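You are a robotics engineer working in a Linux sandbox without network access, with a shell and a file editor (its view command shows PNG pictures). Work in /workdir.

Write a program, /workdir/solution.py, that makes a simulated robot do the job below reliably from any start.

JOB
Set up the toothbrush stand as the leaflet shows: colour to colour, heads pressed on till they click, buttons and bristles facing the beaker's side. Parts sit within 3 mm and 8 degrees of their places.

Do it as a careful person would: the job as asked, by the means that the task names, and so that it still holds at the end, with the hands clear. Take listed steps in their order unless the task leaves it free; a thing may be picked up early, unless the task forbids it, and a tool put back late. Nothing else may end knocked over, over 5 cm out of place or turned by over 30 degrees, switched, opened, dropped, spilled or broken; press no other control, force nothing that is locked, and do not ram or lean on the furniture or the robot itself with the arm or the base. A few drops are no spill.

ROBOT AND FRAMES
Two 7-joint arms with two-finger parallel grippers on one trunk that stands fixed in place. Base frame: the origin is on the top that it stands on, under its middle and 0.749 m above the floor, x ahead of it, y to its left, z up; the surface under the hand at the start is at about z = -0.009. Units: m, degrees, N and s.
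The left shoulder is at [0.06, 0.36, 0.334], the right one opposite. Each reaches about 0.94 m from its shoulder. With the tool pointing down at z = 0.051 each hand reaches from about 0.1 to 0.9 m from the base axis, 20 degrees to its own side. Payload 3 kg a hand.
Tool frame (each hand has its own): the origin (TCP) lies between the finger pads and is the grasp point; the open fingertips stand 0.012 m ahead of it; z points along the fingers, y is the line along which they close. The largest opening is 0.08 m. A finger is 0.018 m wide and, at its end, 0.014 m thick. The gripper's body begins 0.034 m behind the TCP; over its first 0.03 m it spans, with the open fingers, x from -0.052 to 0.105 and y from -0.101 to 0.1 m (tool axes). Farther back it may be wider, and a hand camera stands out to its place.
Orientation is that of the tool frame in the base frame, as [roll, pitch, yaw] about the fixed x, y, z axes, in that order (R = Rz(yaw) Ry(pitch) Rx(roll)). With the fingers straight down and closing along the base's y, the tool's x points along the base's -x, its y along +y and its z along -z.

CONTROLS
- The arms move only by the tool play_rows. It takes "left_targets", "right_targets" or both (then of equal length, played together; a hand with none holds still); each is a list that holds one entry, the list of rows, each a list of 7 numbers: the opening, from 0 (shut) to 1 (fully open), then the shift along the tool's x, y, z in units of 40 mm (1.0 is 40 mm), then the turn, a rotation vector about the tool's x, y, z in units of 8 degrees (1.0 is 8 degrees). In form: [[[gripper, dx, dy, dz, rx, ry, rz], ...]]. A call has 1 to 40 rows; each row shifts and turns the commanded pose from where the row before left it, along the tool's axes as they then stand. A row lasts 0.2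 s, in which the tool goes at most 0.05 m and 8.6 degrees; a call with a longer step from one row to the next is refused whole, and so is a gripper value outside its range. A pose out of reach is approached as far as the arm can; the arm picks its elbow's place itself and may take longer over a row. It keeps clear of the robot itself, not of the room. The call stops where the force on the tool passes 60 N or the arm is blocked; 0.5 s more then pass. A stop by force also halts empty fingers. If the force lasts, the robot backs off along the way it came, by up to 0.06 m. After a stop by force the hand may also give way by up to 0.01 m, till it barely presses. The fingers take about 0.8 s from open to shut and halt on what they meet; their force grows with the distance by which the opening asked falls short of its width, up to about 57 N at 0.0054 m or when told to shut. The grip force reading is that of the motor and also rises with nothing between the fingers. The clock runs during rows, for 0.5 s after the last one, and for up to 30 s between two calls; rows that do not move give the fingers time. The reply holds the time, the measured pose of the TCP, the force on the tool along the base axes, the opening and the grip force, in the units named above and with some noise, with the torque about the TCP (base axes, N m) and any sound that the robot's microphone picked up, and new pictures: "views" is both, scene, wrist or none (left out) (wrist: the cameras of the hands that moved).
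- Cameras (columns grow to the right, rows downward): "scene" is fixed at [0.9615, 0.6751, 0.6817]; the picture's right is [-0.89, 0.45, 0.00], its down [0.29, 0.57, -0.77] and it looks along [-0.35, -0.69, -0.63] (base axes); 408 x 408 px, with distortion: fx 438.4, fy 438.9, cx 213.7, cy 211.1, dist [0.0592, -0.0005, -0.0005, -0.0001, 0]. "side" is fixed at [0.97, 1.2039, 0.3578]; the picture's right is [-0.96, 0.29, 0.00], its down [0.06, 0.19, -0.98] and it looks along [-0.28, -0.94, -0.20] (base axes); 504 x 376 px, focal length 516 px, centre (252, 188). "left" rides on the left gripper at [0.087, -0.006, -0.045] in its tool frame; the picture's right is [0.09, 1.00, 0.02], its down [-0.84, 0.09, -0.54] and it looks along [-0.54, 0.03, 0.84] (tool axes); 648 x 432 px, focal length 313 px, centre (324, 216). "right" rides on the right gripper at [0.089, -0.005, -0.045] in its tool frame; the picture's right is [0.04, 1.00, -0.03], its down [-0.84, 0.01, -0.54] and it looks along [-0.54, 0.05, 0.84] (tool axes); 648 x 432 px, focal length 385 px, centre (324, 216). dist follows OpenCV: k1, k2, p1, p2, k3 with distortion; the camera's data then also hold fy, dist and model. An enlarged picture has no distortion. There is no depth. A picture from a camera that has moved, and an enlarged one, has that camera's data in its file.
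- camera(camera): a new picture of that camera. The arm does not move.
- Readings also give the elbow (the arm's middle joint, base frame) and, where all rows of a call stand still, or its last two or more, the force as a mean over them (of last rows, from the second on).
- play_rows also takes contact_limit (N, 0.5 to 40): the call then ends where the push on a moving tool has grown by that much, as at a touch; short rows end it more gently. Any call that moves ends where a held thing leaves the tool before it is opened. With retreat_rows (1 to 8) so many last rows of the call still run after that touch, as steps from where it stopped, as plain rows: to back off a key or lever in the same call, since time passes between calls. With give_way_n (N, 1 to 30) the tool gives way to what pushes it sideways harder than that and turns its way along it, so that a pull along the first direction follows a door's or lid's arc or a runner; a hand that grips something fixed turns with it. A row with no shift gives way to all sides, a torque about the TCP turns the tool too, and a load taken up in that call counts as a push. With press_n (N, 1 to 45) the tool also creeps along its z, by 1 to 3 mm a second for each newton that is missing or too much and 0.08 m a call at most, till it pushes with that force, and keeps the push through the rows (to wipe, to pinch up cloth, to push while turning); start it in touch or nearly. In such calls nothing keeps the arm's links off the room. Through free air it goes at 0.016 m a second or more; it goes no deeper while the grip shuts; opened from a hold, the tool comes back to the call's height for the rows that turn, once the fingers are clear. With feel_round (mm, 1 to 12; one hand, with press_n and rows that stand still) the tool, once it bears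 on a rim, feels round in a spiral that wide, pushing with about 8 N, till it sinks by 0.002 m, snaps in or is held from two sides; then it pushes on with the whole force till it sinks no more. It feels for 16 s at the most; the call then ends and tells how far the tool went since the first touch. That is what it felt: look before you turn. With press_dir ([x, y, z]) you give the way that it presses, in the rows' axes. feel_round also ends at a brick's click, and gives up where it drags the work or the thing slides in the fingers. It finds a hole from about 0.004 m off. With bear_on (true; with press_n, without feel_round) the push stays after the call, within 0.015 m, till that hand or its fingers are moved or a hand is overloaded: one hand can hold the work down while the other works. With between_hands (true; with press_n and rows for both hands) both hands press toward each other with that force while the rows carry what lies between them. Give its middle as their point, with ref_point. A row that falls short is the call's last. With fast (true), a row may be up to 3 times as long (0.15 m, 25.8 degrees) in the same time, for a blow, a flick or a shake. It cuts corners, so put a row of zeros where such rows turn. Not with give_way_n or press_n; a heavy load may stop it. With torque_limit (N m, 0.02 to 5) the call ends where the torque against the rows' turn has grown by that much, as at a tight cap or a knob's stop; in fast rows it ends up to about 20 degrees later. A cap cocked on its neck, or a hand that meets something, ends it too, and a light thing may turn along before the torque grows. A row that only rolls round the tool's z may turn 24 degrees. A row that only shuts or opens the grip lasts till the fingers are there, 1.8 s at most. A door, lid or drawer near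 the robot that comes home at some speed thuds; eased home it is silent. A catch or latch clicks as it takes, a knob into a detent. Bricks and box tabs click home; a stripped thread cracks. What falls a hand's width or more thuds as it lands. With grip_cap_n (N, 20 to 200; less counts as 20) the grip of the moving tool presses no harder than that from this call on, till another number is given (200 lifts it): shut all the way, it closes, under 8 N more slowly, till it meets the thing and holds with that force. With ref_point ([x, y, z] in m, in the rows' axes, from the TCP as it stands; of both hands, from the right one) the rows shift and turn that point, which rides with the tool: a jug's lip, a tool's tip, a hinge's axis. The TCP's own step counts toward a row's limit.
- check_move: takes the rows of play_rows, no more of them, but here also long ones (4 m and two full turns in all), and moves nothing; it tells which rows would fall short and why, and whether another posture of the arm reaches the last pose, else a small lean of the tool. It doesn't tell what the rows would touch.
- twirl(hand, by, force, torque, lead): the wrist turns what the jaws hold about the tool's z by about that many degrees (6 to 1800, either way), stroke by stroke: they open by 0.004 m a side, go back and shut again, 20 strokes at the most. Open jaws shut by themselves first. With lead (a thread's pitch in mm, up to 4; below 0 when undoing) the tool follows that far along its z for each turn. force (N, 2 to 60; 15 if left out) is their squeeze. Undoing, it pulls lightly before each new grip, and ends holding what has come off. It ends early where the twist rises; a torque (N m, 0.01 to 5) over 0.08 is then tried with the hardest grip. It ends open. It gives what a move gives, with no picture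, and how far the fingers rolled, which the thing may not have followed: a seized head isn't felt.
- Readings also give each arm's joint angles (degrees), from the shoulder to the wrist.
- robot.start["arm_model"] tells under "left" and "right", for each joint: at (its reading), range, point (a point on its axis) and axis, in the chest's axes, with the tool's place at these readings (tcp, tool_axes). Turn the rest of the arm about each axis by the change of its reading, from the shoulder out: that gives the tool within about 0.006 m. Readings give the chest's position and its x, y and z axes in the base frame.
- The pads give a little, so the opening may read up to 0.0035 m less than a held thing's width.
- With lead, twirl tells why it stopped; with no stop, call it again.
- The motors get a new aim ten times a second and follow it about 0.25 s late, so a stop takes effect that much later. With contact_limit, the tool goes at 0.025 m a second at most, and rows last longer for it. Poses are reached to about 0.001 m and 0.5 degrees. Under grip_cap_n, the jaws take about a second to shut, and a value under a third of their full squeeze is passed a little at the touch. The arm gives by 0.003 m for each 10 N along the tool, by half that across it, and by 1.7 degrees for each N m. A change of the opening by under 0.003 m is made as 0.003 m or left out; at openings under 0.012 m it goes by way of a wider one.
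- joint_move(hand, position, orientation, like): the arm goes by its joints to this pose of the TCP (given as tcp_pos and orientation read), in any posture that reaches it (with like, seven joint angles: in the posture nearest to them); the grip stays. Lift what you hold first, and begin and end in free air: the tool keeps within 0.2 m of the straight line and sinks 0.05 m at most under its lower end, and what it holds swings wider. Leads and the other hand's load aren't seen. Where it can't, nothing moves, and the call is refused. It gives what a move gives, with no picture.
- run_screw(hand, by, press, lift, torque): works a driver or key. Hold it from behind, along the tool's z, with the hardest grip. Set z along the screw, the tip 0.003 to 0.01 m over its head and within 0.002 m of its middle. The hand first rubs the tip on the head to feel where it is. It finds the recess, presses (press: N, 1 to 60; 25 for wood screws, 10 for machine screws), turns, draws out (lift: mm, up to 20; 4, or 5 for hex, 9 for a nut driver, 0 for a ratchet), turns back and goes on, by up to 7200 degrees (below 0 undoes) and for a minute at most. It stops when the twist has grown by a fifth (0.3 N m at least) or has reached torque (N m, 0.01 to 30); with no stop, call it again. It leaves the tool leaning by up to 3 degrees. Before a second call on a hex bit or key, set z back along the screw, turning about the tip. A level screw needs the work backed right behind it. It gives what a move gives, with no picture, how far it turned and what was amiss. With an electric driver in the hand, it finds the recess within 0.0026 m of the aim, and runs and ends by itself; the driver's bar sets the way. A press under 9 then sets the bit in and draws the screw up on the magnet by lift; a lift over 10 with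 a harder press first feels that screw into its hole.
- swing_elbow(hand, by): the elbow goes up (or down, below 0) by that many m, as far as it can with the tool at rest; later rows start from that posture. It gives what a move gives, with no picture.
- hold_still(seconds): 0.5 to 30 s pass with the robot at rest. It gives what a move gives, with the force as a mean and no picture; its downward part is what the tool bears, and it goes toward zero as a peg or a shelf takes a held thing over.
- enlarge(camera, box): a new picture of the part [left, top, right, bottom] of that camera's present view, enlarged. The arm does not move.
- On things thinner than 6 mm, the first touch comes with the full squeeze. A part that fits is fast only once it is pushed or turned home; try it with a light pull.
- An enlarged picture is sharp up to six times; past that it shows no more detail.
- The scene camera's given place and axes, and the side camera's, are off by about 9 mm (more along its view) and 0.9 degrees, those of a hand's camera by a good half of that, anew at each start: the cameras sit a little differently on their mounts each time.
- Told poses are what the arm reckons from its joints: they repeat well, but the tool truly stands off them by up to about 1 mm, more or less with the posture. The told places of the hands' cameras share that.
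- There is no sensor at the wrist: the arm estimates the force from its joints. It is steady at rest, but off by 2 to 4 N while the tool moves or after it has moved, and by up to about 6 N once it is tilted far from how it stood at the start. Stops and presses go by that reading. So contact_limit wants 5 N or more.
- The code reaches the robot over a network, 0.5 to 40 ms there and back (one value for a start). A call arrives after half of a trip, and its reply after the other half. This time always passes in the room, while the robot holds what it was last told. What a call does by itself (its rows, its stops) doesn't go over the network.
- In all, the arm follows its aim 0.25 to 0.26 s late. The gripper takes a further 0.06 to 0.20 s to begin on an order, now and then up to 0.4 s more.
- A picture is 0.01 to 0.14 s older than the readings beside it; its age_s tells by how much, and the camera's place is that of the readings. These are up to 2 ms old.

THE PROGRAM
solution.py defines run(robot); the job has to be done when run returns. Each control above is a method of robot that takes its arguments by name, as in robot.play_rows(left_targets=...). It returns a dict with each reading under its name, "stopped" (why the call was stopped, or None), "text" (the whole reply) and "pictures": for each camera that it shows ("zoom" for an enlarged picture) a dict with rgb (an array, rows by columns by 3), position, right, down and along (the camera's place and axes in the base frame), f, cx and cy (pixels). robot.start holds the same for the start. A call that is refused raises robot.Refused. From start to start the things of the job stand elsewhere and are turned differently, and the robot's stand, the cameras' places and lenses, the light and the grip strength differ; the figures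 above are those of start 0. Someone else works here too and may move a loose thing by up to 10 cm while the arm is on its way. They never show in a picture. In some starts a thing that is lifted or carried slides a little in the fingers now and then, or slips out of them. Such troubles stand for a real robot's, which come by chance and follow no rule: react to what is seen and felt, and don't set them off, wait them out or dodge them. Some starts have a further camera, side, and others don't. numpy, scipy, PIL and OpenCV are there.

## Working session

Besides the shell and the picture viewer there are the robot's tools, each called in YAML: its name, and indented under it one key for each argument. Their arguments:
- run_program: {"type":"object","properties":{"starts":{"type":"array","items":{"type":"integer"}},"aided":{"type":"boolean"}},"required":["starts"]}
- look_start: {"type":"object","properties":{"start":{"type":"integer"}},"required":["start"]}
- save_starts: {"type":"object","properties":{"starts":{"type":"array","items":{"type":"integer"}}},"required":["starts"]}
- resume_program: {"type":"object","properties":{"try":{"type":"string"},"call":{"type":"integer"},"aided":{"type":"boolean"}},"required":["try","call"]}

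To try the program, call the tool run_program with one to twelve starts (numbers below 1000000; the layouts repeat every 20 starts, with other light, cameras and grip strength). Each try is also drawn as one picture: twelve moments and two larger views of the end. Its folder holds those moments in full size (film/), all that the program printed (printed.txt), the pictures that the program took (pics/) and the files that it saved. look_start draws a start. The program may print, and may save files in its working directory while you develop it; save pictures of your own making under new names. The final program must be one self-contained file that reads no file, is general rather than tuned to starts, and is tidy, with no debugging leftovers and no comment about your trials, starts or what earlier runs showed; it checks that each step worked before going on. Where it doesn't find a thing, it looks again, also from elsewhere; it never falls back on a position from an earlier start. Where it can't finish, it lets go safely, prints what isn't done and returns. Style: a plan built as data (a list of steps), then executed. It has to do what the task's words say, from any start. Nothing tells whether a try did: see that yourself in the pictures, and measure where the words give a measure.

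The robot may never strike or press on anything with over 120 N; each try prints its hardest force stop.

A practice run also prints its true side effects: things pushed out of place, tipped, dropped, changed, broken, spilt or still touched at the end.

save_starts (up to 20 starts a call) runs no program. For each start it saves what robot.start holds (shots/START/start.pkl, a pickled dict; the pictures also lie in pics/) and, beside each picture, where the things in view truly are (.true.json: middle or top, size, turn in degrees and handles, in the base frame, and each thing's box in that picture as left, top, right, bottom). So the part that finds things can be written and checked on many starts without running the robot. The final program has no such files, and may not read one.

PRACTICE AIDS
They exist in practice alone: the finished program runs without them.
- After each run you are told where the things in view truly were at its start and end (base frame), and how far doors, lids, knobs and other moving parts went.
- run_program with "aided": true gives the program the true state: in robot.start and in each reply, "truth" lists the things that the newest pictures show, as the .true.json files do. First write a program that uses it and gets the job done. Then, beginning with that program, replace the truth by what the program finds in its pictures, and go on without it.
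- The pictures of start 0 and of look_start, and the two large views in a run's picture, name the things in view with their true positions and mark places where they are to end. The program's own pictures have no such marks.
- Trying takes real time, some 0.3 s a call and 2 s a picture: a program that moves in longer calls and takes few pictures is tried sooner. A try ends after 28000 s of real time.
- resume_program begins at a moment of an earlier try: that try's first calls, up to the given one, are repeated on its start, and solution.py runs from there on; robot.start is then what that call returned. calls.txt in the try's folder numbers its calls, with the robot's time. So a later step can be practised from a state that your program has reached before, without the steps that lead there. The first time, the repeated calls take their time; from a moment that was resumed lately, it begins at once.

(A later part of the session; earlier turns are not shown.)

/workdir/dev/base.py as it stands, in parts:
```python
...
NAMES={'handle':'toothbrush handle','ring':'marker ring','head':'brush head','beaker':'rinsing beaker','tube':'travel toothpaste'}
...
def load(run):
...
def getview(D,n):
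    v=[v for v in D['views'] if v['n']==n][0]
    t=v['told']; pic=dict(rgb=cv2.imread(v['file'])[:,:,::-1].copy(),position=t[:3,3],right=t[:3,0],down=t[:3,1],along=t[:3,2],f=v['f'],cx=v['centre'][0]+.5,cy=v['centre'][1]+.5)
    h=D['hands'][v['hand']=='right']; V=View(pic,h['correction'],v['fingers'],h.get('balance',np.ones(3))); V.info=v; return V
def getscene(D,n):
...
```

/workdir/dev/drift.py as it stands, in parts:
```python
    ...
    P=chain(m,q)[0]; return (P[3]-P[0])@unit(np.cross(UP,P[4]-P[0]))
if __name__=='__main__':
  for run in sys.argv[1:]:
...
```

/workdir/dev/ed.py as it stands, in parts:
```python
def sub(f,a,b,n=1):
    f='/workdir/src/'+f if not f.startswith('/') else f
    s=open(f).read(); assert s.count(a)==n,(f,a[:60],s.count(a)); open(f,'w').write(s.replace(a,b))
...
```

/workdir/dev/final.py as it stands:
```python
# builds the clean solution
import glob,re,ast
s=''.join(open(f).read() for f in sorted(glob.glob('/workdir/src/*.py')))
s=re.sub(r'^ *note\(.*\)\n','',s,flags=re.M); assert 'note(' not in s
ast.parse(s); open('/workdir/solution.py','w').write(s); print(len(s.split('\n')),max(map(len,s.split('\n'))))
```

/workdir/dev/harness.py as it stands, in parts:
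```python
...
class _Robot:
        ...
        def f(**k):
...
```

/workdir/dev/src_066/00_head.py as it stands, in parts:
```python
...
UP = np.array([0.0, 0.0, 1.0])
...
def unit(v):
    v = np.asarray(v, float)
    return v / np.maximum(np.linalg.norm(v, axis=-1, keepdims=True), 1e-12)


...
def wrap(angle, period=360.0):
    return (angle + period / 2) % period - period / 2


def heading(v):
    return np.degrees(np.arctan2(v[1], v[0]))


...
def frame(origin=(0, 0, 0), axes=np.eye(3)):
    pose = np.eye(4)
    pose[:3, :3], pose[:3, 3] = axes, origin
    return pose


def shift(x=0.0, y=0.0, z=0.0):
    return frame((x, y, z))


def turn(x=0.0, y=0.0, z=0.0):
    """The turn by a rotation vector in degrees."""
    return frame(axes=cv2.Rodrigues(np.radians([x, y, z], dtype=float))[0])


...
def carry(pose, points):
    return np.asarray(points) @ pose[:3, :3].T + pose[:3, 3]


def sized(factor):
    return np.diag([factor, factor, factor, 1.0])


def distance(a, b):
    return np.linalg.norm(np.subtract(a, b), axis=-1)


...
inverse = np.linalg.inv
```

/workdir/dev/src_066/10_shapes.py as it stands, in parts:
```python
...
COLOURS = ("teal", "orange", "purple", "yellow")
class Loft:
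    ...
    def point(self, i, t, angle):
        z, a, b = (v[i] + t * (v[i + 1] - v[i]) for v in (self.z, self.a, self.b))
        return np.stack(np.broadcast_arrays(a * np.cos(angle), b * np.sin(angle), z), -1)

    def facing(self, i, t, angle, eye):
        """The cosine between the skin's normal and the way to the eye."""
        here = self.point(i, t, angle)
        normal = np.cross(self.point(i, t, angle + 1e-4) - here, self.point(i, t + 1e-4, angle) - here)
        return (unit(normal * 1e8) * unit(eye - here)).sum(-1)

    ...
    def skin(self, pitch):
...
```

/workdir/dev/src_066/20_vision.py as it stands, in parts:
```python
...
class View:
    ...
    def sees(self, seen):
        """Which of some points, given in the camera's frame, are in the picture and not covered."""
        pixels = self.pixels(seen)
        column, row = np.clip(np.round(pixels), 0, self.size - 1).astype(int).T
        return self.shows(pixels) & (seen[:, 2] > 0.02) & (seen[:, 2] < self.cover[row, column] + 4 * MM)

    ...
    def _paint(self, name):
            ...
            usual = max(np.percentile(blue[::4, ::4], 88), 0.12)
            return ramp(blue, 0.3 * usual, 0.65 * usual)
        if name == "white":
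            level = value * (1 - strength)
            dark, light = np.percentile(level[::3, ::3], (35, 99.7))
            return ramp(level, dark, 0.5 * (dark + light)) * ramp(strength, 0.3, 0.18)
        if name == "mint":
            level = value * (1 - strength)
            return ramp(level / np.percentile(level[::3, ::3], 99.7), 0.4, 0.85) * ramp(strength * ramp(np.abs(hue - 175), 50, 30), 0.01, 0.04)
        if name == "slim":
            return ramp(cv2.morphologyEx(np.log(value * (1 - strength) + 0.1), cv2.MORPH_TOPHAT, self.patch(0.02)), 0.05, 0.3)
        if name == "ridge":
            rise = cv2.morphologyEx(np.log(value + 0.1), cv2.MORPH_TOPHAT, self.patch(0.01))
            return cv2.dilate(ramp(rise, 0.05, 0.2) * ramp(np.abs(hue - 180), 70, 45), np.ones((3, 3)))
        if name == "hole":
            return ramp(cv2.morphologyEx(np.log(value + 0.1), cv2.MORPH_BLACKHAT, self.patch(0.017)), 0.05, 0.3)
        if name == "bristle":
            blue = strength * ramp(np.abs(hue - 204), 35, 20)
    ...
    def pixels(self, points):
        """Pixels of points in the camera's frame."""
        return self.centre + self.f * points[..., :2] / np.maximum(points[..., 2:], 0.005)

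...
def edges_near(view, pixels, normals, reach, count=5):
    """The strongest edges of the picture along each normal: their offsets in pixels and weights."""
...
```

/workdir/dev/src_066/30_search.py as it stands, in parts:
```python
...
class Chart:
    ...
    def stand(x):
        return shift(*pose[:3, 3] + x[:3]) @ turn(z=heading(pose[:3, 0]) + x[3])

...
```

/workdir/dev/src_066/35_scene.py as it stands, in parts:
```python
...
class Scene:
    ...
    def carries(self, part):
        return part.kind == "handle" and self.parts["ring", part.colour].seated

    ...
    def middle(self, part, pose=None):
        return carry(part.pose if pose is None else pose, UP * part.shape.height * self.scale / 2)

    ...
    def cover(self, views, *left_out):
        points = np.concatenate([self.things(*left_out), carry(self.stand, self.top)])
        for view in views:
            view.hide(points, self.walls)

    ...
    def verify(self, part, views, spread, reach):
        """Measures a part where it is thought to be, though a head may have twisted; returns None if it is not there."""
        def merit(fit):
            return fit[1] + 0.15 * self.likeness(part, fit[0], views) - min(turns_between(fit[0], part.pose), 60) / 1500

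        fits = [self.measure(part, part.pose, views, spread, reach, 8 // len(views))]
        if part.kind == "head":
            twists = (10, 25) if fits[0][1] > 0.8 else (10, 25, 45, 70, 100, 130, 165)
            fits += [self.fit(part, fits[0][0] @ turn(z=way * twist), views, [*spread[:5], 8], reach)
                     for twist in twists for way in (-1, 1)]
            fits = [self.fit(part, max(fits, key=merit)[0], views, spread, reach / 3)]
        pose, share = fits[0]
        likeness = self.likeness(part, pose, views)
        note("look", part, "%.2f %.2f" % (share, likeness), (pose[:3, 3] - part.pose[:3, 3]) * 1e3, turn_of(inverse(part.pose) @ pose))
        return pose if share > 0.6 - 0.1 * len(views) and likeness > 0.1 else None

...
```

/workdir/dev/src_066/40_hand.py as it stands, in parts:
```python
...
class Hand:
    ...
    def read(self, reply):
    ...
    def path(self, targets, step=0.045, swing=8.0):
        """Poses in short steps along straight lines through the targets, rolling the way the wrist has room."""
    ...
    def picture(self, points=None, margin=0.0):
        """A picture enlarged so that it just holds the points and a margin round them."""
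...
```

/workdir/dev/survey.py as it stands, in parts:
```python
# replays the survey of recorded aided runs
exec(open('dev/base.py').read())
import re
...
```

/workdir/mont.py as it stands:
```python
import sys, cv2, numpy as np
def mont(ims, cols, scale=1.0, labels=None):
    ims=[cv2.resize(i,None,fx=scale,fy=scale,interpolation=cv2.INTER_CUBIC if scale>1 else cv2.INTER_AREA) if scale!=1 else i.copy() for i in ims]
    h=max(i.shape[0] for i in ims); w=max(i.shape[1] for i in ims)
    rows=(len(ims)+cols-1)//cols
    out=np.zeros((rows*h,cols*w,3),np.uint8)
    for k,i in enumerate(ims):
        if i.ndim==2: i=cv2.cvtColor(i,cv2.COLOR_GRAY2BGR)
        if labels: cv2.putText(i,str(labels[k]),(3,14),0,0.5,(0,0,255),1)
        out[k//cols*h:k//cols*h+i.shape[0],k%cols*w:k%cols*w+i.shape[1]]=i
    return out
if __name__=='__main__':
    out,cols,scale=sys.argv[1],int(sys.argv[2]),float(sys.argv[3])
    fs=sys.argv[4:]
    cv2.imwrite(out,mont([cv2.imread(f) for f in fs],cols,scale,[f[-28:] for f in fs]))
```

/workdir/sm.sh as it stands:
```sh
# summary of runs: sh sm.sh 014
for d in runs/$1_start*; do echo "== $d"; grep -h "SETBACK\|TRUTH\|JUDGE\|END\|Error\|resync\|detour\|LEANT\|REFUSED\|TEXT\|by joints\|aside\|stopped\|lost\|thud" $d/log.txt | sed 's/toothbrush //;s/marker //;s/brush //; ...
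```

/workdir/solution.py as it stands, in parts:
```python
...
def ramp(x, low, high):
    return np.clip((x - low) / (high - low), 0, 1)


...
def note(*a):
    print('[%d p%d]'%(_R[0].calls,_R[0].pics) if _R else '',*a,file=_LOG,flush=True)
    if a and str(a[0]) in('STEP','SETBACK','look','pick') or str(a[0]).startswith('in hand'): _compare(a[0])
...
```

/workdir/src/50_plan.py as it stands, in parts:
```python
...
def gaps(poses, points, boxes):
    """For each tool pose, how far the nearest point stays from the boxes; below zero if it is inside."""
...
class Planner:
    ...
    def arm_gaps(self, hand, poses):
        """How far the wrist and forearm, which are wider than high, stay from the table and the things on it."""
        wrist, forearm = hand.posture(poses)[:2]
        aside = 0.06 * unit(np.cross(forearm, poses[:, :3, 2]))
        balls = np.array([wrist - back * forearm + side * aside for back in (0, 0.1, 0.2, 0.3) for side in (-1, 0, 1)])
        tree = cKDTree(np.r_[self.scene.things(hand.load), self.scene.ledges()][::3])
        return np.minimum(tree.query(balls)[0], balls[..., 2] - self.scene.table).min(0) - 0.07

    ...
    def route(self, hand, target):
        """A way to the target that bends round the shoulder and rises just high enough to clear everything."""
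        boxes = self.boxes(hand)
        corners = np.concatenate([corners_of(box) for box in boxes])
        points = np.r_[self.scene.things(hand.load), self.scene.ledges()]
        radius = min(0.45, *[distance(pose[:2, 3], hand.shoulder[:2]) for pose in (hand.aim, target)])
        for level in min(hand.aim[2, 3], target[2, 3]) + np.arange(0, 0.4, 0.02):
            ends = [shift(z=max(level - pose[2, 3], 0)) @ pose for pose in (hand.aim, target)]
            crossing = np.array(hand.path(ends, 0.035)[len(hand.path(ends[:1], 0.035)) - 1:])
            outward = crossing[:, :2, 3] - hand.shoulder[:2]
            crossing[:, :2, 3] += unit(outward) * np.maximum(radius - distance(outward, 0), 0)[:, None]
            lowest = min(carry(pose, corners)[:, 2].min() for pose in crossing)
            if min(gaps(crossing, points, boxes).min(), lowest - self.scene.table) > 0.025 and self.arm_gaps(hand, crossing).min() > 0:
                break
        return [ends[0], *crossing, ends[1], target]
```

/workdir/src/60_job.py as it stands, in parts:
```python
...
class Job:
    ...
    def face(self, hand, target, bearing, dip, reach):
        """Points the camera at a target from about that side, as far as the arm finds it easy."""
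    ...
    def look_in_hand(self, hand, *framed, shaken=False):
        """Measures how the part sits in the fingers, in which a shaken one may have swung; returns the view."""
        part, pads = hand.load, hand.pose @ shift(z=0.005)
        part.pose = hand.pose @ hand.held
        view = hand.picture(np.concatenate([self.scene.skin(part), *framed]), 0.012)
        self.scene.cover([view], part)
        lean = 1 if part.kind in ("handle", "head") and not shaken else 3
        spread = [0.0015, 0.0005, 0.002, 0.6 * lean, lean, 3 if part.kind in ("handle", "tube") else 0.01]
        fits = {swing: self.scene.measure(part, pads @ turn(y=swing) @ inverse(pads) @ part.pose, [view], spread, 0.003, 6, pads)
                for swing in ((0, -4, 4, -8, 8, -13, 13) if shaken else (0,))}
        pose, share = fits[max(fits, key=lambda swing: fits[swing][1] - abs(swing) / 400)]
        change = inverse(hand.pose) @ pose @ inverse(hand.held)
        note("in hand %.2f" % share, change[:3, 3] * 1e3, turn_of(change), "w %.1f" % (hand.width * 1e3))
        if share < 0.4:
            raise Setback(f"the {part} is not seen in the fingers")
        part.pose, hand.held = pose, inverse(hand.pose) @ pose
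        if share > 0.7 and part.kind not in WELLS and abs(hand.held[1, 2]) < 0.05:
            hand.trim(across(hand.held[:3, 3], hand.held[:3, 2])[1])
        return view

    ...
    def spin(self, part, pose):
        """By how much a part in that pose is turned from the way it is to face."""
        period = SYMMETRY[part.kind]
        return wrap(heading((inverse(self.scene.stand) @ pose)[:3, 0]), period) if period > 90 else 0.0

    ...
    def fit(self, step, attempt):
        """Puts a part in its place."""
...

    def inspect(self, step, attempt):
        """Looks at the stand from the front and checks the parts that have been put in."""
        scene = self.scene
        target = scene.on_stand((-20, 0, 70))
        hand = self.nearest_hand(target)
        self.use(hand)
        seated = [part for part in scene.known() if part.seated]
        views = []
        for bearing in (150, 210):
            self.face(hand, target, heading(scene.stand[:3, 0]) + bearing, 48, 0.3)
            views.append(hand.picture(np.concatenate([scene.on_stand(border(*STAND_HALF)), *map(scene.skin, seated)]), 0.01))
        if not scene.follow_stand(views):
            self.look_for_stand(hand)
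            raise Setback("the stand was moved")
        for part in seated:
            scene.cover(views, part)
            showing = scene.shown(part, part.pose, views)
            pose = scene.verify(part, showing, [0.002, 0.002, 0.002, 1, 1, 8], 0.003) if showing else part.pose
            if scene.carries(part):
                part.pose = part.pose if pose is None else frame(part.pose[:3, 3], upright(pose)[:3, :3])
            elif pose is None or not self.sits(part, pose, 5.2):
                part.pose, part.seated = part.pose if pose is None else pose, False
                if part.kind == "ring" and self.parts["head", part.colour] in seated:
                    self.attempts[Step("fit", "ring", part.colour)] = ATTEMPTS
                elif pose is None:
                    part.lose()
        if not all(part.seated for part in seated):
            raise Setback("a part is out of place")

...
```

View /tmp/o2.png

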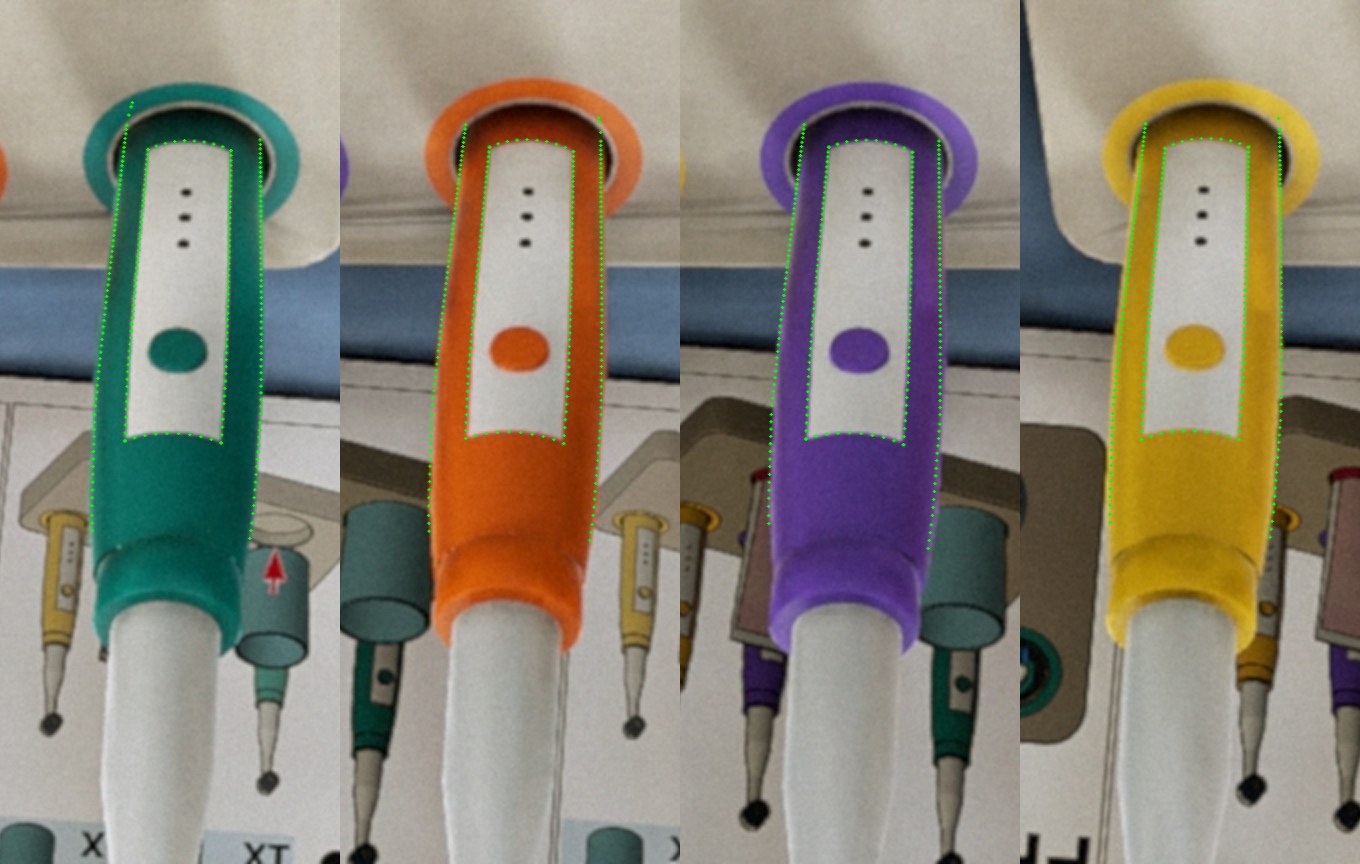

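```bash
cd /workdir && cat > dev/prof.py <<'EOF'
exec(open('dev/base.py').read())
from multiprocessing import Pool
ZS=[10,25,40,55,70,85,95,105,113]
def widths(V,S,p,pose):
    L=p.shape.lofts[0]; T=inverse(V.pose)@pose@sized(S.scale); eye=inverse(T)[:3,3]; out=[]
    for z in ZS:
        i=np.searchsorted(L.z[:7],z)-1; t=(z-L.z[i])/(L.z[i+1]-L.z[i]); sw=np.linspace(0,2*np.pi,721); f=L.facing(i,t,sw,eye)
        an=sw[np.flatnonzero(f[1:]*f[:-1]<0)]
        if len(an)!=2: out.append(np.nan); continue
        P=carry(T,L.point(i,t,an)); px=V.pixels(P)
        if not V.sees(P).all(): out.append(np.nan); continue
        d=unit(px[0]-px[1]); n=np.array([d,-d]); ppm=V.f/P[0,2]*S.scale
        o,w=edges_near(V,px,n,1.6*ppm+1,1)
        out.append(o.sum()/2/ppm if w.min()>.4 else np.nan)
    return abs(wrap(heading(eye),180)),out
def one(run):
    D=load(run); R=[]
    for v in D['views']:
        if v['stand'] is None or v['load'] or not v['truth']: continue
        S=getscene(D,v['n']); V=None
        for c in COLOURS:
            p=S.parts['handle',c]
            if p.pose is None: continue
            m=carry(inverse(v['told']),S.middle(p))
            if m[2]<.05 or v['f']/m[2]<1700 or np.abs(v['centre']+v['f']*m[:2]/m[2]-(324,216)).max()>200: continue
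            ts=[t for t in v['truth'] if t['name']==NAMES['handle'] and distance(t['centre'],S.middle(p))<.004]
            if not ts: continue
            V=V or getview(D,v['n']); S.cover([V],p)
            pose=shift(*np.array(ts[0]['centre'])-UP*73.5*S.scale)@turn(z=ts[0]['yaw']-90)
            q,sh=S.fit(p,pose,[V],[.001,.001,.001,.5,.5,.01],.003)
            d=S.middle(p,q)-S.middle(p,pose); s=unit(S.middle(p,q)-V.pose[:3,3]); q=shift(*-s*(d@s))@q
            a,w=widths(V,S,p,q); R.append([a]+w)
    return np.array(R)
if __name__=='__main__':
    runs=[os.path.basename(d) for g in ('062','064','069','070') for d in sorted(glob.glob(f'runs/{g}_*'))]
    with Pool(4) as P: Rs=P.map(one,runs)
    import warnings; warnings.simplefilter('ignore')
    for r,R in zip(runs,Rs): print(r,len(R),'%.2f %.2f'%(np.nanmedian(R[R[:,0]<30,2:7]),np.nanmedian(R[R[:,0]>60,2:7])))
    R=np.concatenate(Rs)
    for lo in range(0,90,15): m=(R[:,0]>=lo)&(R[:,0]<lo+15); print(lo,m.sum(),np.nanmedian(R[m,1:],0))
EOF
nproc; time python3 dev/prof.py
```

```text
2
062_start322 15 0.20 nan
062_start325 21 -0.10 -0.39
062_start328 25 -0.13 nan
062_start329 28 0.05 0.10
062_start333 26 0.00 -0.03
062_start337 33 -0.15 -0.45
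064_start327 21 0.04 nan
064_start330 32 -0.25 0.16
064_start331 21 0.07 0.13
064_start332 29 0.21 0.06
064_start335 20 0.08 -0.58
064_start357 24 -0.08 -0.49
069_start404 21 0.12 -0.56
069_start412 28 0.13 -0.27
069_start413 23 -0.07 -0.41
069_start415 22 0.09 -0.42
069_start424 23 0.04 -0.00
069_start433 23 0.01 -0.39
070_start404 14 -0.15 nan
0 205 [ 0.58  0.31  0.11 -0.07  0.08 -0.23 -0.08  0.05  0.04]
15 38 [ 0.43  0.09 -0.23 -0.25 -0.05 -0.47 -0.17 -0.23 -0.18]
30 42 [ 1.02  0.89 -0.28 -0.09  0.02 -0.35 -0.16 -0.04 -0.22]
45 19 [ 0.72  0.19  0.96  0.28  0.19 -0.12  0.02  0.08  0.13]
60 23 [ 0.54  0.29  0.18 -0.03  0.01 -0.42 -0.23 -0.02  0.05]
75 122 [ 0.09  0.16  0.   -0.48 -0.51 -0.27 -0.29 -0.16 -0.08]
real	0m11.095s
user	0m20.028s
sys	0m0.831s
```

```bash
cd /workdir && python3 - <<'EOF'
exec(open('/workdir/dev/ed.py').read())
F='60_job.py'
sub(F,'''            if scene.carries(part):
                part.pose = part.pose if pose''','''            if pose is None or abs(self.spin(part, pose)) > 4:
                pose = self.look_closely(hand, part, pose)
            if scene.carries(part):
                part.pose = part.pose if pose''')
sub(F,'''    def inspect(self, step, attempt):''','''    def look_closely(self, hand, part, seen):
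        """Measures a part in the stand from close in front, given the pose in which it was seen from afar, if at all."""
        near = copy.copy(part)
        near.pose = part.pose if seen is None else seen
        self.face(hand, self.scene.middle(near), heading(self.scene.stand[:3, 0]) + 180, 50, 0.2)
        view = hand.picture(self.scene.skin(near), 0.012)
        self.scene.cover([view], part)
        pose = self.scene.verify(near, [view], [0.002, 0.002, 0.002, 1, 1, 8], 0.003)
        return seen if pose is None else frame(near.pose[:3, 3], pose[:3, :3])

    def inspect(self, step, attempt):''')
EOF
sh build.sh
```

```text
(no output)
```

run_program:
  starts: [424,444,407,409,411,418]
  aided: true

```text
start 424: the program ran to its end; ended at 671 s after 484 calls; force stops 0; side effects: none; picture: runs/071_start424/film.png
truly, at the start (base frame, m): toothbrush stand middle [0.41, -0.018, 0.012], turned 91.0 degrees; toothbrush handle middle [0.367, -0.261, 0.078], turned -98.0 degrees; marker ring middle [0.611, 0.388, 0.002], turned 124.0 degrees; toothbrush handle middle [0.443, -0.241, 0.078], turned -74.0 degrees; marker ring middle [0.622, 0.29, 0.002], turned 7.0 degrees; toothbrush handle middle [0.435, -0.38, 0.078], turned -155.0 degrees; marker ring middle [0.382, 0.21, 0.006], turned -136.0 degrees; toothbrush handle middle [0.377, -0.354, 0.078], turned -46.0 degrees; marker ring middle [0.411, 0.294, 0.006], turned -122.0 degrees; rinsing beaker middle [0.488, -0.317, 0.041], turned -140.0 degrees; travel toothpaste middle [0.387, 0.392, 0.062], turned -78.0 degrees; brush head middle [0.466, 0.182, 0.038], turned 94.0 degrees; brush head middle [0.481, 0.229, 0.038], turned 139.0 degrees; brush head middle [0.471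, 0.281, 0.038], turned 70.0 degrees; brush head middle [0.475, 0.335, 0.038], turned 163.0 degrees; brush head tray middle [0.478, 0.244, 0.006], turned 91.0 degrees
truly, at the end (base frame, m): toothbrush stand middle [0.41, -0.018, 0.012], turned 91.0 degrees; toothbrush handle middle [0.371, -0.109, 0.083], turned 90.0 degrees; marker ring middle [0.371, -0.109, 0.134], turned 69.0 degrees; toothbrush handle middle [0.369, -0.049, 0.083], turned 92.0 degrees; marker ring middle [0.369, -0.05, 0.134], turned -32.0 degrees; toothbrush handle middle [0.368, 0.011, 0.083], turned 89.0 degrees; marker ring middle [0.368, 0.011, 0.134], turned -165.0 degrees; toothbrush handle middle [0.367, 0.072, 0.083], turned 90.0 degrees; marker ring middle [0.366, 0.072, 0.134], turned -146.0 degrees; rinsing beaker middle [0.443, -0.077, 0.053], turned -109.0 degrees; travel toothpaste middle [0.441, 0.043, 0.075], turned -89.0 degrees; brush head middle [0.372, -0.109, 0.175], turned 91.0 degrees; brush head middle [0.371, -0.049, 0.175], turned 91.0 degrees; brush head middle [0.37, 0.011, 0.175], turned 91.0 degrees; brush head middle [0.368, 0.072, 0.175], turned 91.0 degrees
The toothbrush stand is set up.

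start 444: the program ran to its end; ended at 705 s after 513 calls; force stops 0; side effects: none; picture: runs/071_start444/film.png
truly, at the start (base frame, m): toothbrush stand middle [0.41, -0.018, 0.012], turned 91.0 degrees; toothbrush handle middle [0.367, -0.261, 0.078], turned -98.0 degrees; marker ring middle [0.611, 0.388, 0.002], turned 124.0 degrees; toothbrush handle middle [0.443, -0.241, 0.078], turned -74.0 degrees; marker ring middle [0.622, 0.29, 0.002], turned 7.0 degrees; toothbrush handle middle [0.435, -0.38, 0.078], turned -155.0 degrees; marker ring middle [0.382, 0.21, 0.006], turned -136.0 degrees; toothbrush handle middle [0.377, -0.354, 0.078], turned -46.0 degrees; marker ring middle [0.411, 0.294, 0.006], turned -122.0 degrees; rinsing beaker middle [0.488, -0.317, 0.041], turned -140.0 degrees; travel toothpaste middle [0.387, 0.392, 0.062], turned -78.0 degrees; brush head middle [0.466, 0.182, 0.038], turned 94.0 degrees; brush head middle [0.481, 0.229, 0.038], turned 139.0 degrees; brush head middle [0.471, 0.281, 0.038], turned 70.0 degrees; brush head middle [0.475, 0.335, 0.038], turned 163.0 degrees; brush head tray middle [0.478, 0.244, 0.006], turned 91.0 degrees
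truly, at the end (base frame, m): toothbrush stand middle [0.41, -0.018, 0.012], turned 91.0 degrees; toothbrush handle middle [0.371, -0.108, 0.083], turned 91.0 degrees; marker ring middle [0.371, -0.108, 0.134], turned 48.0 degrees; toothbrush handle middle [0.369, -0.049, 0.083], turned 92.0 degrees; marker ring middle [0.369, -0.049, 0.134], turned -32.0 degrees; toothbrush handle middle [0.368, 0.012, 0.083], turned 90.0 degrees; marker ring middle [0.368, 0.012, 0.134], turned -166.0 degrees; toothbrush handle middle [0.367, 0.071, 0.083], turned 90.0 degrees; marker ring middle [0.367, 0.071, 0.134], turned -150.0 degrees; rinsing beaker middle [0.443, -0.077, 0.053], turned -109.0 degrees; travel toothpaste middle [0.44, 0.043, 0.075], turned -89.0 degrees; brush head middle [0.372, -0.108, 0.175], turned 90.0 degrees; brush head middle [0.371, -0.049, 0.175], turned 91.0 degrees; brush head middle [0.369, 0.012, 0.175], turned 93.0 degrees; brush head middle [0.369, 0.071, 0.175], turned 91.0 degrees
Setback (1x): the fingers do not hold the ring (orange) alone.
The toothbrush stand is set up.

start 407: the program ran to its end; ended at 653 s after 465 calls; force stops 0; side effects: none; picture: runs/071_start407/film.png
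truly, at the start (base frame, m): toothbrush stand middle [0.513, -0.072, 0.006], turned 80.0 degrees; toothbrush handle middle [0.464, -0.304, 0.069], turned 96.0 degrees; marker ring middle [0.482, 0.179, 0.001], turned 144.0 degrees; toothbrush handle middle [0.527, -0.412, 0.069], turned 71.0 degrees; marker ring middle [0.425, 0.241, 0.001], turned 130.0 degrees; toothbrush handle middle [0.534, -0.309, 0.069], turned 111.0 degrees; marker ring middle [0.518, 0.35, -0.004], turned -16.0 degrees; toothbrush handle middle [0.456, -0.406, 0.069], turned 81.0 degrees; marker ring middle [0.726, 0.332, -0.004], turned -139.0 degrees; rinsing beaker middle [0.592, -0.292, 0.037], turned -3.0 degrees; travel toothpaste middle [0.568, 0.152, 0.058], turned -57.0 degrees; brush head middle [0.511, 0.134, 0.031], turned 41.0 degrees; brush head middle [0.525, 0.189, 0.031], turned 92.0 degrees; brush head middle [0.514, 0.243, 0.031], turned 65.0 degrees; brush head middle [0.557, 0.249, 0.031], turned 91.0 degrees; handle tray middle [0.54, -0.361, -0.002], turned 86.0 degrees
truly, at the end (base frame, m): toothbrush stand middle [0.513, -0.072, 0.006], turned 80.0 degrees; toothbrush handle middle [0.46, -0.15, 0.073], turned 82.0 degrees; marker ring middle [0.459, -0.15, 0.122], turned 104.0 degrees; toothbrush handle middle [0.469, -0.094, 0.073], turned 80.0 degrees; marker ring middle [0.47, -0.094, 0.122], turned 100.0 degrees; toothbrush handle middle [0.478, -0.037, 0.073], turned 79.0 degrees; marker ring middle [0.478, -0.037, 0.122], turned -55.0 degrees; toothbrush handle middle [0.488, 0.021, 0.073], turned 80.0 degrees; marker ring middle [0.488, 0.021, 0.122], turned 179.0 degrees; rinsing beaker middle [0.533, -0.134, 0.045], turned 92.0 degrees; travel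 toothpaste middle [0.552, -0.021, 0.065], turned -99.0 degrees; brush head middle [0.48, -0.037, 0.161], turned 80.0 degrees; brush head middle [0.489, 0.02, 0.161], turned 80.0 degrees; brush head middle [0.461, -0.151, 0.161], turned 81.0 degrees; brush head middle [0.471, -0.094, 0.161], turned 80.0 degrees
The toothbrush stand is set up.

start 409: the program ran to its end; ended at 657 s after 490 calls; force stops 0; side effects: none; picture: runs/071_start409/film.png
truly, at the start (base frame, m): toothbrush stand middle [0.532, 0.09, 0.012], turned 101.0 degrees; toothbrush handle middle [0.59, -0.158, 0.073], turned 48.0 degrees; marker ring middle [0.549, 0.316, 0.007], turned 159.0 degrees; toothbrush handle middle [0.497, -0.282, 0.073], turned -105.0 degrees; marker ring middle [0.58, 0.292, 0.007], turned -28.0 degrees; toothbrush handle middle [0.574, -0.291, 0.073], turned -80.0 degrees; marker ring middle [0.379, 0.346, 0.007], turned -141.0 degrees; toothbrush handle middle [0.53, -0.188, 0.073], turned 99.0 degrees; marker ring middle [0.505, 0.497, 0.003], turned -29.0 degrees; rinsing beaker middle [0.662, -0.244, 0.038], turned 60.0 degrees; travel toothpaste middle [0.592, 0.507, 0.058], turned 138.0 degrees; brush head middle [0.506, 0.283, 0.036], turned 134.0 degrees; brush head middle [0.492, 0.316, 0.036], turned 132.0 degrees; brush head middle [0.465, 0.363, 0.036], turned 130.0 degrees; brush head middle [0.438, 0.406, 0.036], turned 71.0 degrees; handle tray middle [0.602, -0.233, 0.004], turned 83.0 degrees
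truly, at the end (base frame, m): toothbrush stand middle [0.532, 0.09, 0.012], turned 101.0 degrees; toothbrush handle middle [0.511, 0.0, 0.077], turned 101.0 degrees; marker ring middle [0.511, 0.001, 0.123], turned 107.0 degrees; toothbrush handle middle [0.5, 0.055, 0.077], turned 102.0 degrees; marker ring middle [0.5, 0.055, 0.123], turned -76.0 degrees; toothbrush handle middle [0.489, 0.109, 0.077], turned 101.0 degrees; marker ring middle [0.489, 0.11, 0.123], turned 172.0 degrees; toothbrush handle middle [0.478, 0.164, 0.077], turned 102.0 degrees; marker ring middle [0.478, 0.163, 0.123], turned -78.0 degrees; rinsing beaker middle [0.571, 0.041, 0.05], turned 86.0 degrees; travel toothpaste middle [0.549, 0.15, 0.069], turned 101.0 degrees; brush head middle [0.491, 0.11, 0.162], turned 101.0 degrees; brush head middle [0.501, 0.055, 0.161], turned 101.0 degrees; brush head middle [0.512, 0.001, 0.161], turned 100.0 degrees; brush head middle [0.479, 0.164, 0.161], turned 101.0 degrees; hand towel middle [0.414, -0.823, 0.407], its own corners [[0.39, -0.657, 0.265], [0.423, -0.981, 0.265], [0.442, -0.989, 0.267], [0.402, -0.669, 0.266]], 9% lying open
The toothbrush stand is set up.

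start 411: the program ran to its end; ended at 644 s after 480 calls; force stops 0; side effects: none; picture: runs/071_start411/film.png
truly, at the start (base frame, m): toothbrush stand middle [0.458, -0.059, 0.007], turned 136.0 degrees; toothbrush handle middle [0.623, -0.245, 0.074], turned -85.0 degrees; marker ring middle [0.322, 0.348, -0.003], turned -78.0 degrees; toothbrush handle middle [0.563, -0.28, 0.074], turned -81.0 degrees; marker ring middle [0.345, 0.185, 0.001], turned -175.0 degrees; toothbrush handle middle [0.63, -0.364, 0.074], turned 75.0 degrees; marker ring middle [0.248, 0.304, -0.003], turned -74.0 degrees; toothbrush handle middle [0.67, -0.293, 0.074], turned 21.0 degrees; marker ring middle [0.308, 0.243, 0.001], turned 127.0 degrees; rinsing beaker middle [0.772, -0.282, 0.036], turned -45.0 degrees; travel toothpaste middle [0.2, 0.156, 0.062], turned 147.0 degrees; brush head middle [0.342, 0.087, 0.033], turned 141.0 degrees; brush head middle [0.338, 0.148, 0.033], turned 173.0 degrees; brush head middle [0.276, 0.208, 0.033], turned 110.0 degrees; brush head middle [0.242, 0.232, 0.033], turned 101.0 degrees; leaflet middle [0.315, -0.288, 0.125], turned 132.0 degrees
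truly, at the end (base frame, m): toothbrush stand middle [0.458, -0.059, 0.007], turned 136.0 degrees; toothbrush handle middle [0.494, -0.153, 0.078], turned 137.0 degrees; marker ring middle [0.494, -0.153, 0.13], turned -29.0 degrees; toothbrush handle middle [0.451, -0.11, 0.078], turned 136.0 degrees; marker ring middle [0.451, -0.111, 0.13], turned 124.0 degrees; toothbrush handle middle [0.408, -0.068, 0.078], turned 133.0 degrees; marker ring middle [0.408, -0.068, 0.13], turned -100.0 degrees; toothbrush handle middle [0.364, -0.025, 0.078], turned 136.0 degrees; marker ring middle [0.365, -0.025, 0.13], turned 127.0 degrees; rinsing beaker middle [0.524, -0.079, 0.049], turned 75.0 degrees; travel toothpaste middle [0.437, 0.005, 0.07], turned 137.0 degrees; brush head middle [0.495, -0.152, 0.171], turned 135.0 degrees; brush head middle [0.452, -0.109, 0.171], turned 136.0 degrees; brush head middle [0.366, -0.024, 0.171], turned 136.0 degrees; brush head middle [0.409, -0.066, 0.171], turned 136.0 degrees
The toothbrush stand is set up.

start 418: the program ran to its end; ended at 624 s after 462 calls; force stops 0; side effects: none; picture: runs/071_start418/film.png
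truly, at the start (base frame, m): toothbrush stand middle [0.521, 0.044, 0.004], turned 62.0 degrees; toothbrush handle middle [0.513, -0.224, 0.066], turned 101.0 degrees; marker ring middle [0.35, 0.267, -0.001], turned -133.0 degrees; toothbrush handle middle [0.47, -0.315, 0.066], turned -26.0 degrees; marker ring middle [0.542, 0.222, -0.001], turned -41.0 degrees; toothbrush handle middle [0.438, -0.239, 0.066], turned -99.0 degrees; marker ring middle [0.447, 0.457, -0.005], turned 101.0 degrees; toothbrush handle middle [0.526, -0.3, 0.066], turned -159.0 degrees; marker ring middle [0.405, 0.272, -0.001], turned -167.0 degrees; rinsing beaker middle [0.613, -0.261, 0.031], turned 171.0 degrees; travel toothpaste middle [0.58, 0.454, 0.051], turned -26.0 degrees; brush head middle [0.459, 0.215, 0.029], turned 73.0 degrees; brush head middle [0.457, 0.258, 0.029], turned 117.0 degrees; brush head middle [0.448, 0.328, 0.029], turned 68.0 degrees; brush head middle [0.455, 0.382, 0.029], turned 98.0 degrees; brush head tray middle [0.467, 0.309, -0.001], turned 82.0 degrees
truly, at the end (base frame, m): toothbrush stand middle [0.521, 0.044, 0.004], turned 62.0 degrees; toothbrush handle middle [0.447, -0.013, 0.07], turned 62.0 degrees; marker ring middle [0.447, -0.013, 0.119], turned -159.0 degrees; toothbrush handle middle [0.474, 0.038, 0.07], turned 63.0 degrees; marker ring middle [0.474, 0.037, 0.119], turned -69.0 degrees; toothbrush handle middle [0.5, 0.088, 0.07], turned 63.0 degrees; marker ring middle [0.5, 0.088, 0.119], turned 47.0 degrees; toothbrush handle middle [0.527, 0.138, 0.07], turned 62.0 degrees; marker ring middle [0.527, 0.138, 0.119], turned 176.0 degrees; rinsing beaker middle [0.521, -0.02, 0.043], turned -132.0 degrees; travel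 toothpaste middle [0.574, 0.08, 0.063], turned -118.0 degrees; brush head middle [0.475, 0.037, 0.158], turned 62.0 degrees; brush head middle [0.448, -0.014, 0.158], turned 62.0 degrees; brush head middle [0.501, 0.087, 0.158], turned 62.0 degrees; brush head middle [0.528, 0.137, 0.158], turned 62.0 degrees
The toothbrush stand is set up.
```

```bash
cd /workdir && sh sm.sh 071 6 130; python3 dev/final.py && python3 - <<'EOF'
import ast
src=open('/workdir/solution.py').read(); t=ast.parse(src)
# unused locals, arguments, globals and methods
names=[n.id for n in ast.walk(t) if isinstance(n,ast.Name) and isinstance(n.ctx,ast.Load)]+[n.attr for n in ast.walk(t) if isinstance(n,ast.Attribute) and isinstance(n.ctx,ast.Load)]
for f in ast.walk(t):
    if isinstance(f,ast.FunctionDef):
        st={n.id for n in ast.walk(f) if isinstance(n,ast.Name) and isinstance(n.ctx,ast.Store)}|{a.arg for a in f.args.args}
        ld={n.id for n in ast.walk(f) if isinstance(n,ast.Name) and isinstance(n.ctx,ast.Load)}
        u=st-ld-{'_','self'}
        if u: print('local',f.name,u)
        if f.name not in names and not f.name.startswith('__'): print('func',f.name)
for n in t.body:
    if isinstance(n,ast.Assign):
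        for m in ast.walk(n):
            if isinstance(m,ast.Name) and isinstance(m.ctx,ast.Store) and m.id not in names: print('global',m.id)
print({n.attr for n in ast.walk(t) if isinstance(n,ast.Attribute) and isinstance(n.ctx,ast.Store)}-set(names))
print([(i+1,len(l)) for i,l in enumerate(src.split('\n')) if len(l)>132])
EOF
```

```text
== runs/071_start407
[3 p1] TEXT 1.00 times; it has an f, cx and cy of its own
[27 p7] stopped stopped in row 11 (left hand): the force on the tool changed by as much as was asked; the commanded pose now lies 
 TRUTH off by 4: head [0.511, 0.134, 0.031] 41.0 0
[308 p58] TEXT heard: snap
[462 p79] JUDGE [1.6 2. ] []
[462 p79] END cpu 37 rss 377 []
== runs/071_start409
[3 p1] TEXT 1.00 times; it has an f, cx and cy of its own
[31 p7] stopped stopped in row 12 (left hand): the force on the tool changed by as much as was asked; the commanded pose now lies 
[234 p47] setting aside head (orange)
[335 p62] TEXT heard: snap
[487 p82] JUDGE [1.7 1. ] []
[487 p82] END cpu 43 rss 376 []
== runs/071_start411
[3 p1] TEXT 1.00 times; it has an f, cx and cy of its own
[31 p7] stopped stopped in row 12 (left hand): the force on the tool changed by as much as was asked; the commanded pose now lies 
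[231 p47] REFUSED joint_move it found no way there; nothing moved
[241 p48] REFUSED joint_move it found no way there; nothing moved
[243 p48] REFUSED joint_move it found no way there; nothing moved
[245 p48] REFUSED joint_move it found no way there; nothing moved
[477 p78] JUDGE [1.9 3. ] []
[477 p78] END cpu 35 rss 374 []
== runs/071_start418
[3 p1] TEXT 1.00 times; it has an f, cx and cy of its own
[31 p7] stopped stopped in row 11 (left hand): the force on the tool changed by as much as was asked; the commanded pose now lies 
[305 p58] TEXT heard: snap
[459 p78] JUDGE [1.3 1. ] []
[459 p78] END cpu 40 rss 376 []
== runs/071_start424
[3 p1] TEXT 1.00 times; it has an f, cx and cy of its own
[33 p7] stopped stopped in row 12 (left hand): the force on the tool changed by as much as was asked; the commanded pose now lies 
[330 p58] TEXT heard: snap
[481 p81] JUDGE [1.6 2. ] []
[481 p81] END cpu 46 rss 379 []
== runs/071_start444
[3 p1] TEXT 1.00 times; it has an f, cx and cy of its own
[35 p7] stopped stopped in row 12 (left hand): the force on the tool changed by as much as was asked; the commanded pose now lies 
[265 p48] SETBACK the fingers do not hold the ring (orange) alone
 TRUTH off by 210: ring [0.622, 0.29, 0.002] 7.0 0
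[272 p49] TRUTH moved ring [0.622, 0.29, 0.002] 7.0 -> [0.642, 0.223, 0.002] 11.0 0
[358 p64] TEXT heard: snap
[510 p85] JUDGE [1.6 2. ] []
[510 p85] END cpu 46 rss 379 []
2184 143
func run
local measure_stand {'step'}
func measure_stand
local survey {'step'}
func survey
local look_in_hand {'change'}
local fit {'attempt'}
local inspect {'step', 'attempt'}
func inspect
set()
[(390, 143), (1526, 135)]
```

```bash
cd /workdir && sed -n '390p;1526p' solution.py && python3 - <<'EOF'
exec(open('/workdir/dev/ed.py').read())
F='60_job.py'
sub(F,'''        change = inverse(hand.pose) @ pose @ inverse(hand.held)
''','''        note("", *[] if (change := inverse(hand.pose) @ pose @ inverse(hand.held)) is not None else [])
''')
sub(F,'''        note("", *[] if (change := inverse(hand.pose) @ pose @ inverse(hand.held)) is not None else [])
        note("in hand %.2f" % share, change[:3, 3] * 1e3,''','''        note("in hand %.2f" % share, (change := inverse(hand.pose) @ pose @ inverse(hand.held))[:3, 3] * 1e3,''')
sub('20_vision.py','''            return ramp(level / np.percentile(level[::3, ::3], 99.7), 0.4, 0.85) * ramp(strength * ramp(np.abs(hue - 175), 50, 30), 0.01, 0.04)
''','''            tint = strength * ramp(np.abs(hue - 175), 50, 30)
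            return ramp(level / np.percentile(level[::3, ::3], 99.7), 0.4, 0.85) * ramp(tint, 0.01, 0.04)
''')
sub('50_plan.py','''            if min(gaps(crossing, points, boxes).min(), lowest - self.scene.table) > 0.025 and self.arm_gaps(hand, crossing).min() > 0:
''','''            room = min(gaps(crossing, points, boxes).min(), lowest - self.scene.table)
            if room > 0.025 and self.arm_gaps(hand, crossing).min() > 0:
''')
EOF
sh build.sh && python3 dev/final.py && cp solution.py dev/final_072.py && cp -r src dev/src_072 && grep -n "truth\|open(\|note" solution.py
```

```text
            return ramp(level / np.percentile(level[::3, ::3], 99.7), 0.4, 0.85) * ramp(strength * ramp(np.abs(hue - 175), 50, 30), 0.01, 0.04)
            if min(gaps(crossing, points, boxes).min(), lowest - self.scene.table) > 0.025 and self.arm_gaps(hand, crossing).min() > 0:
2185 132
```

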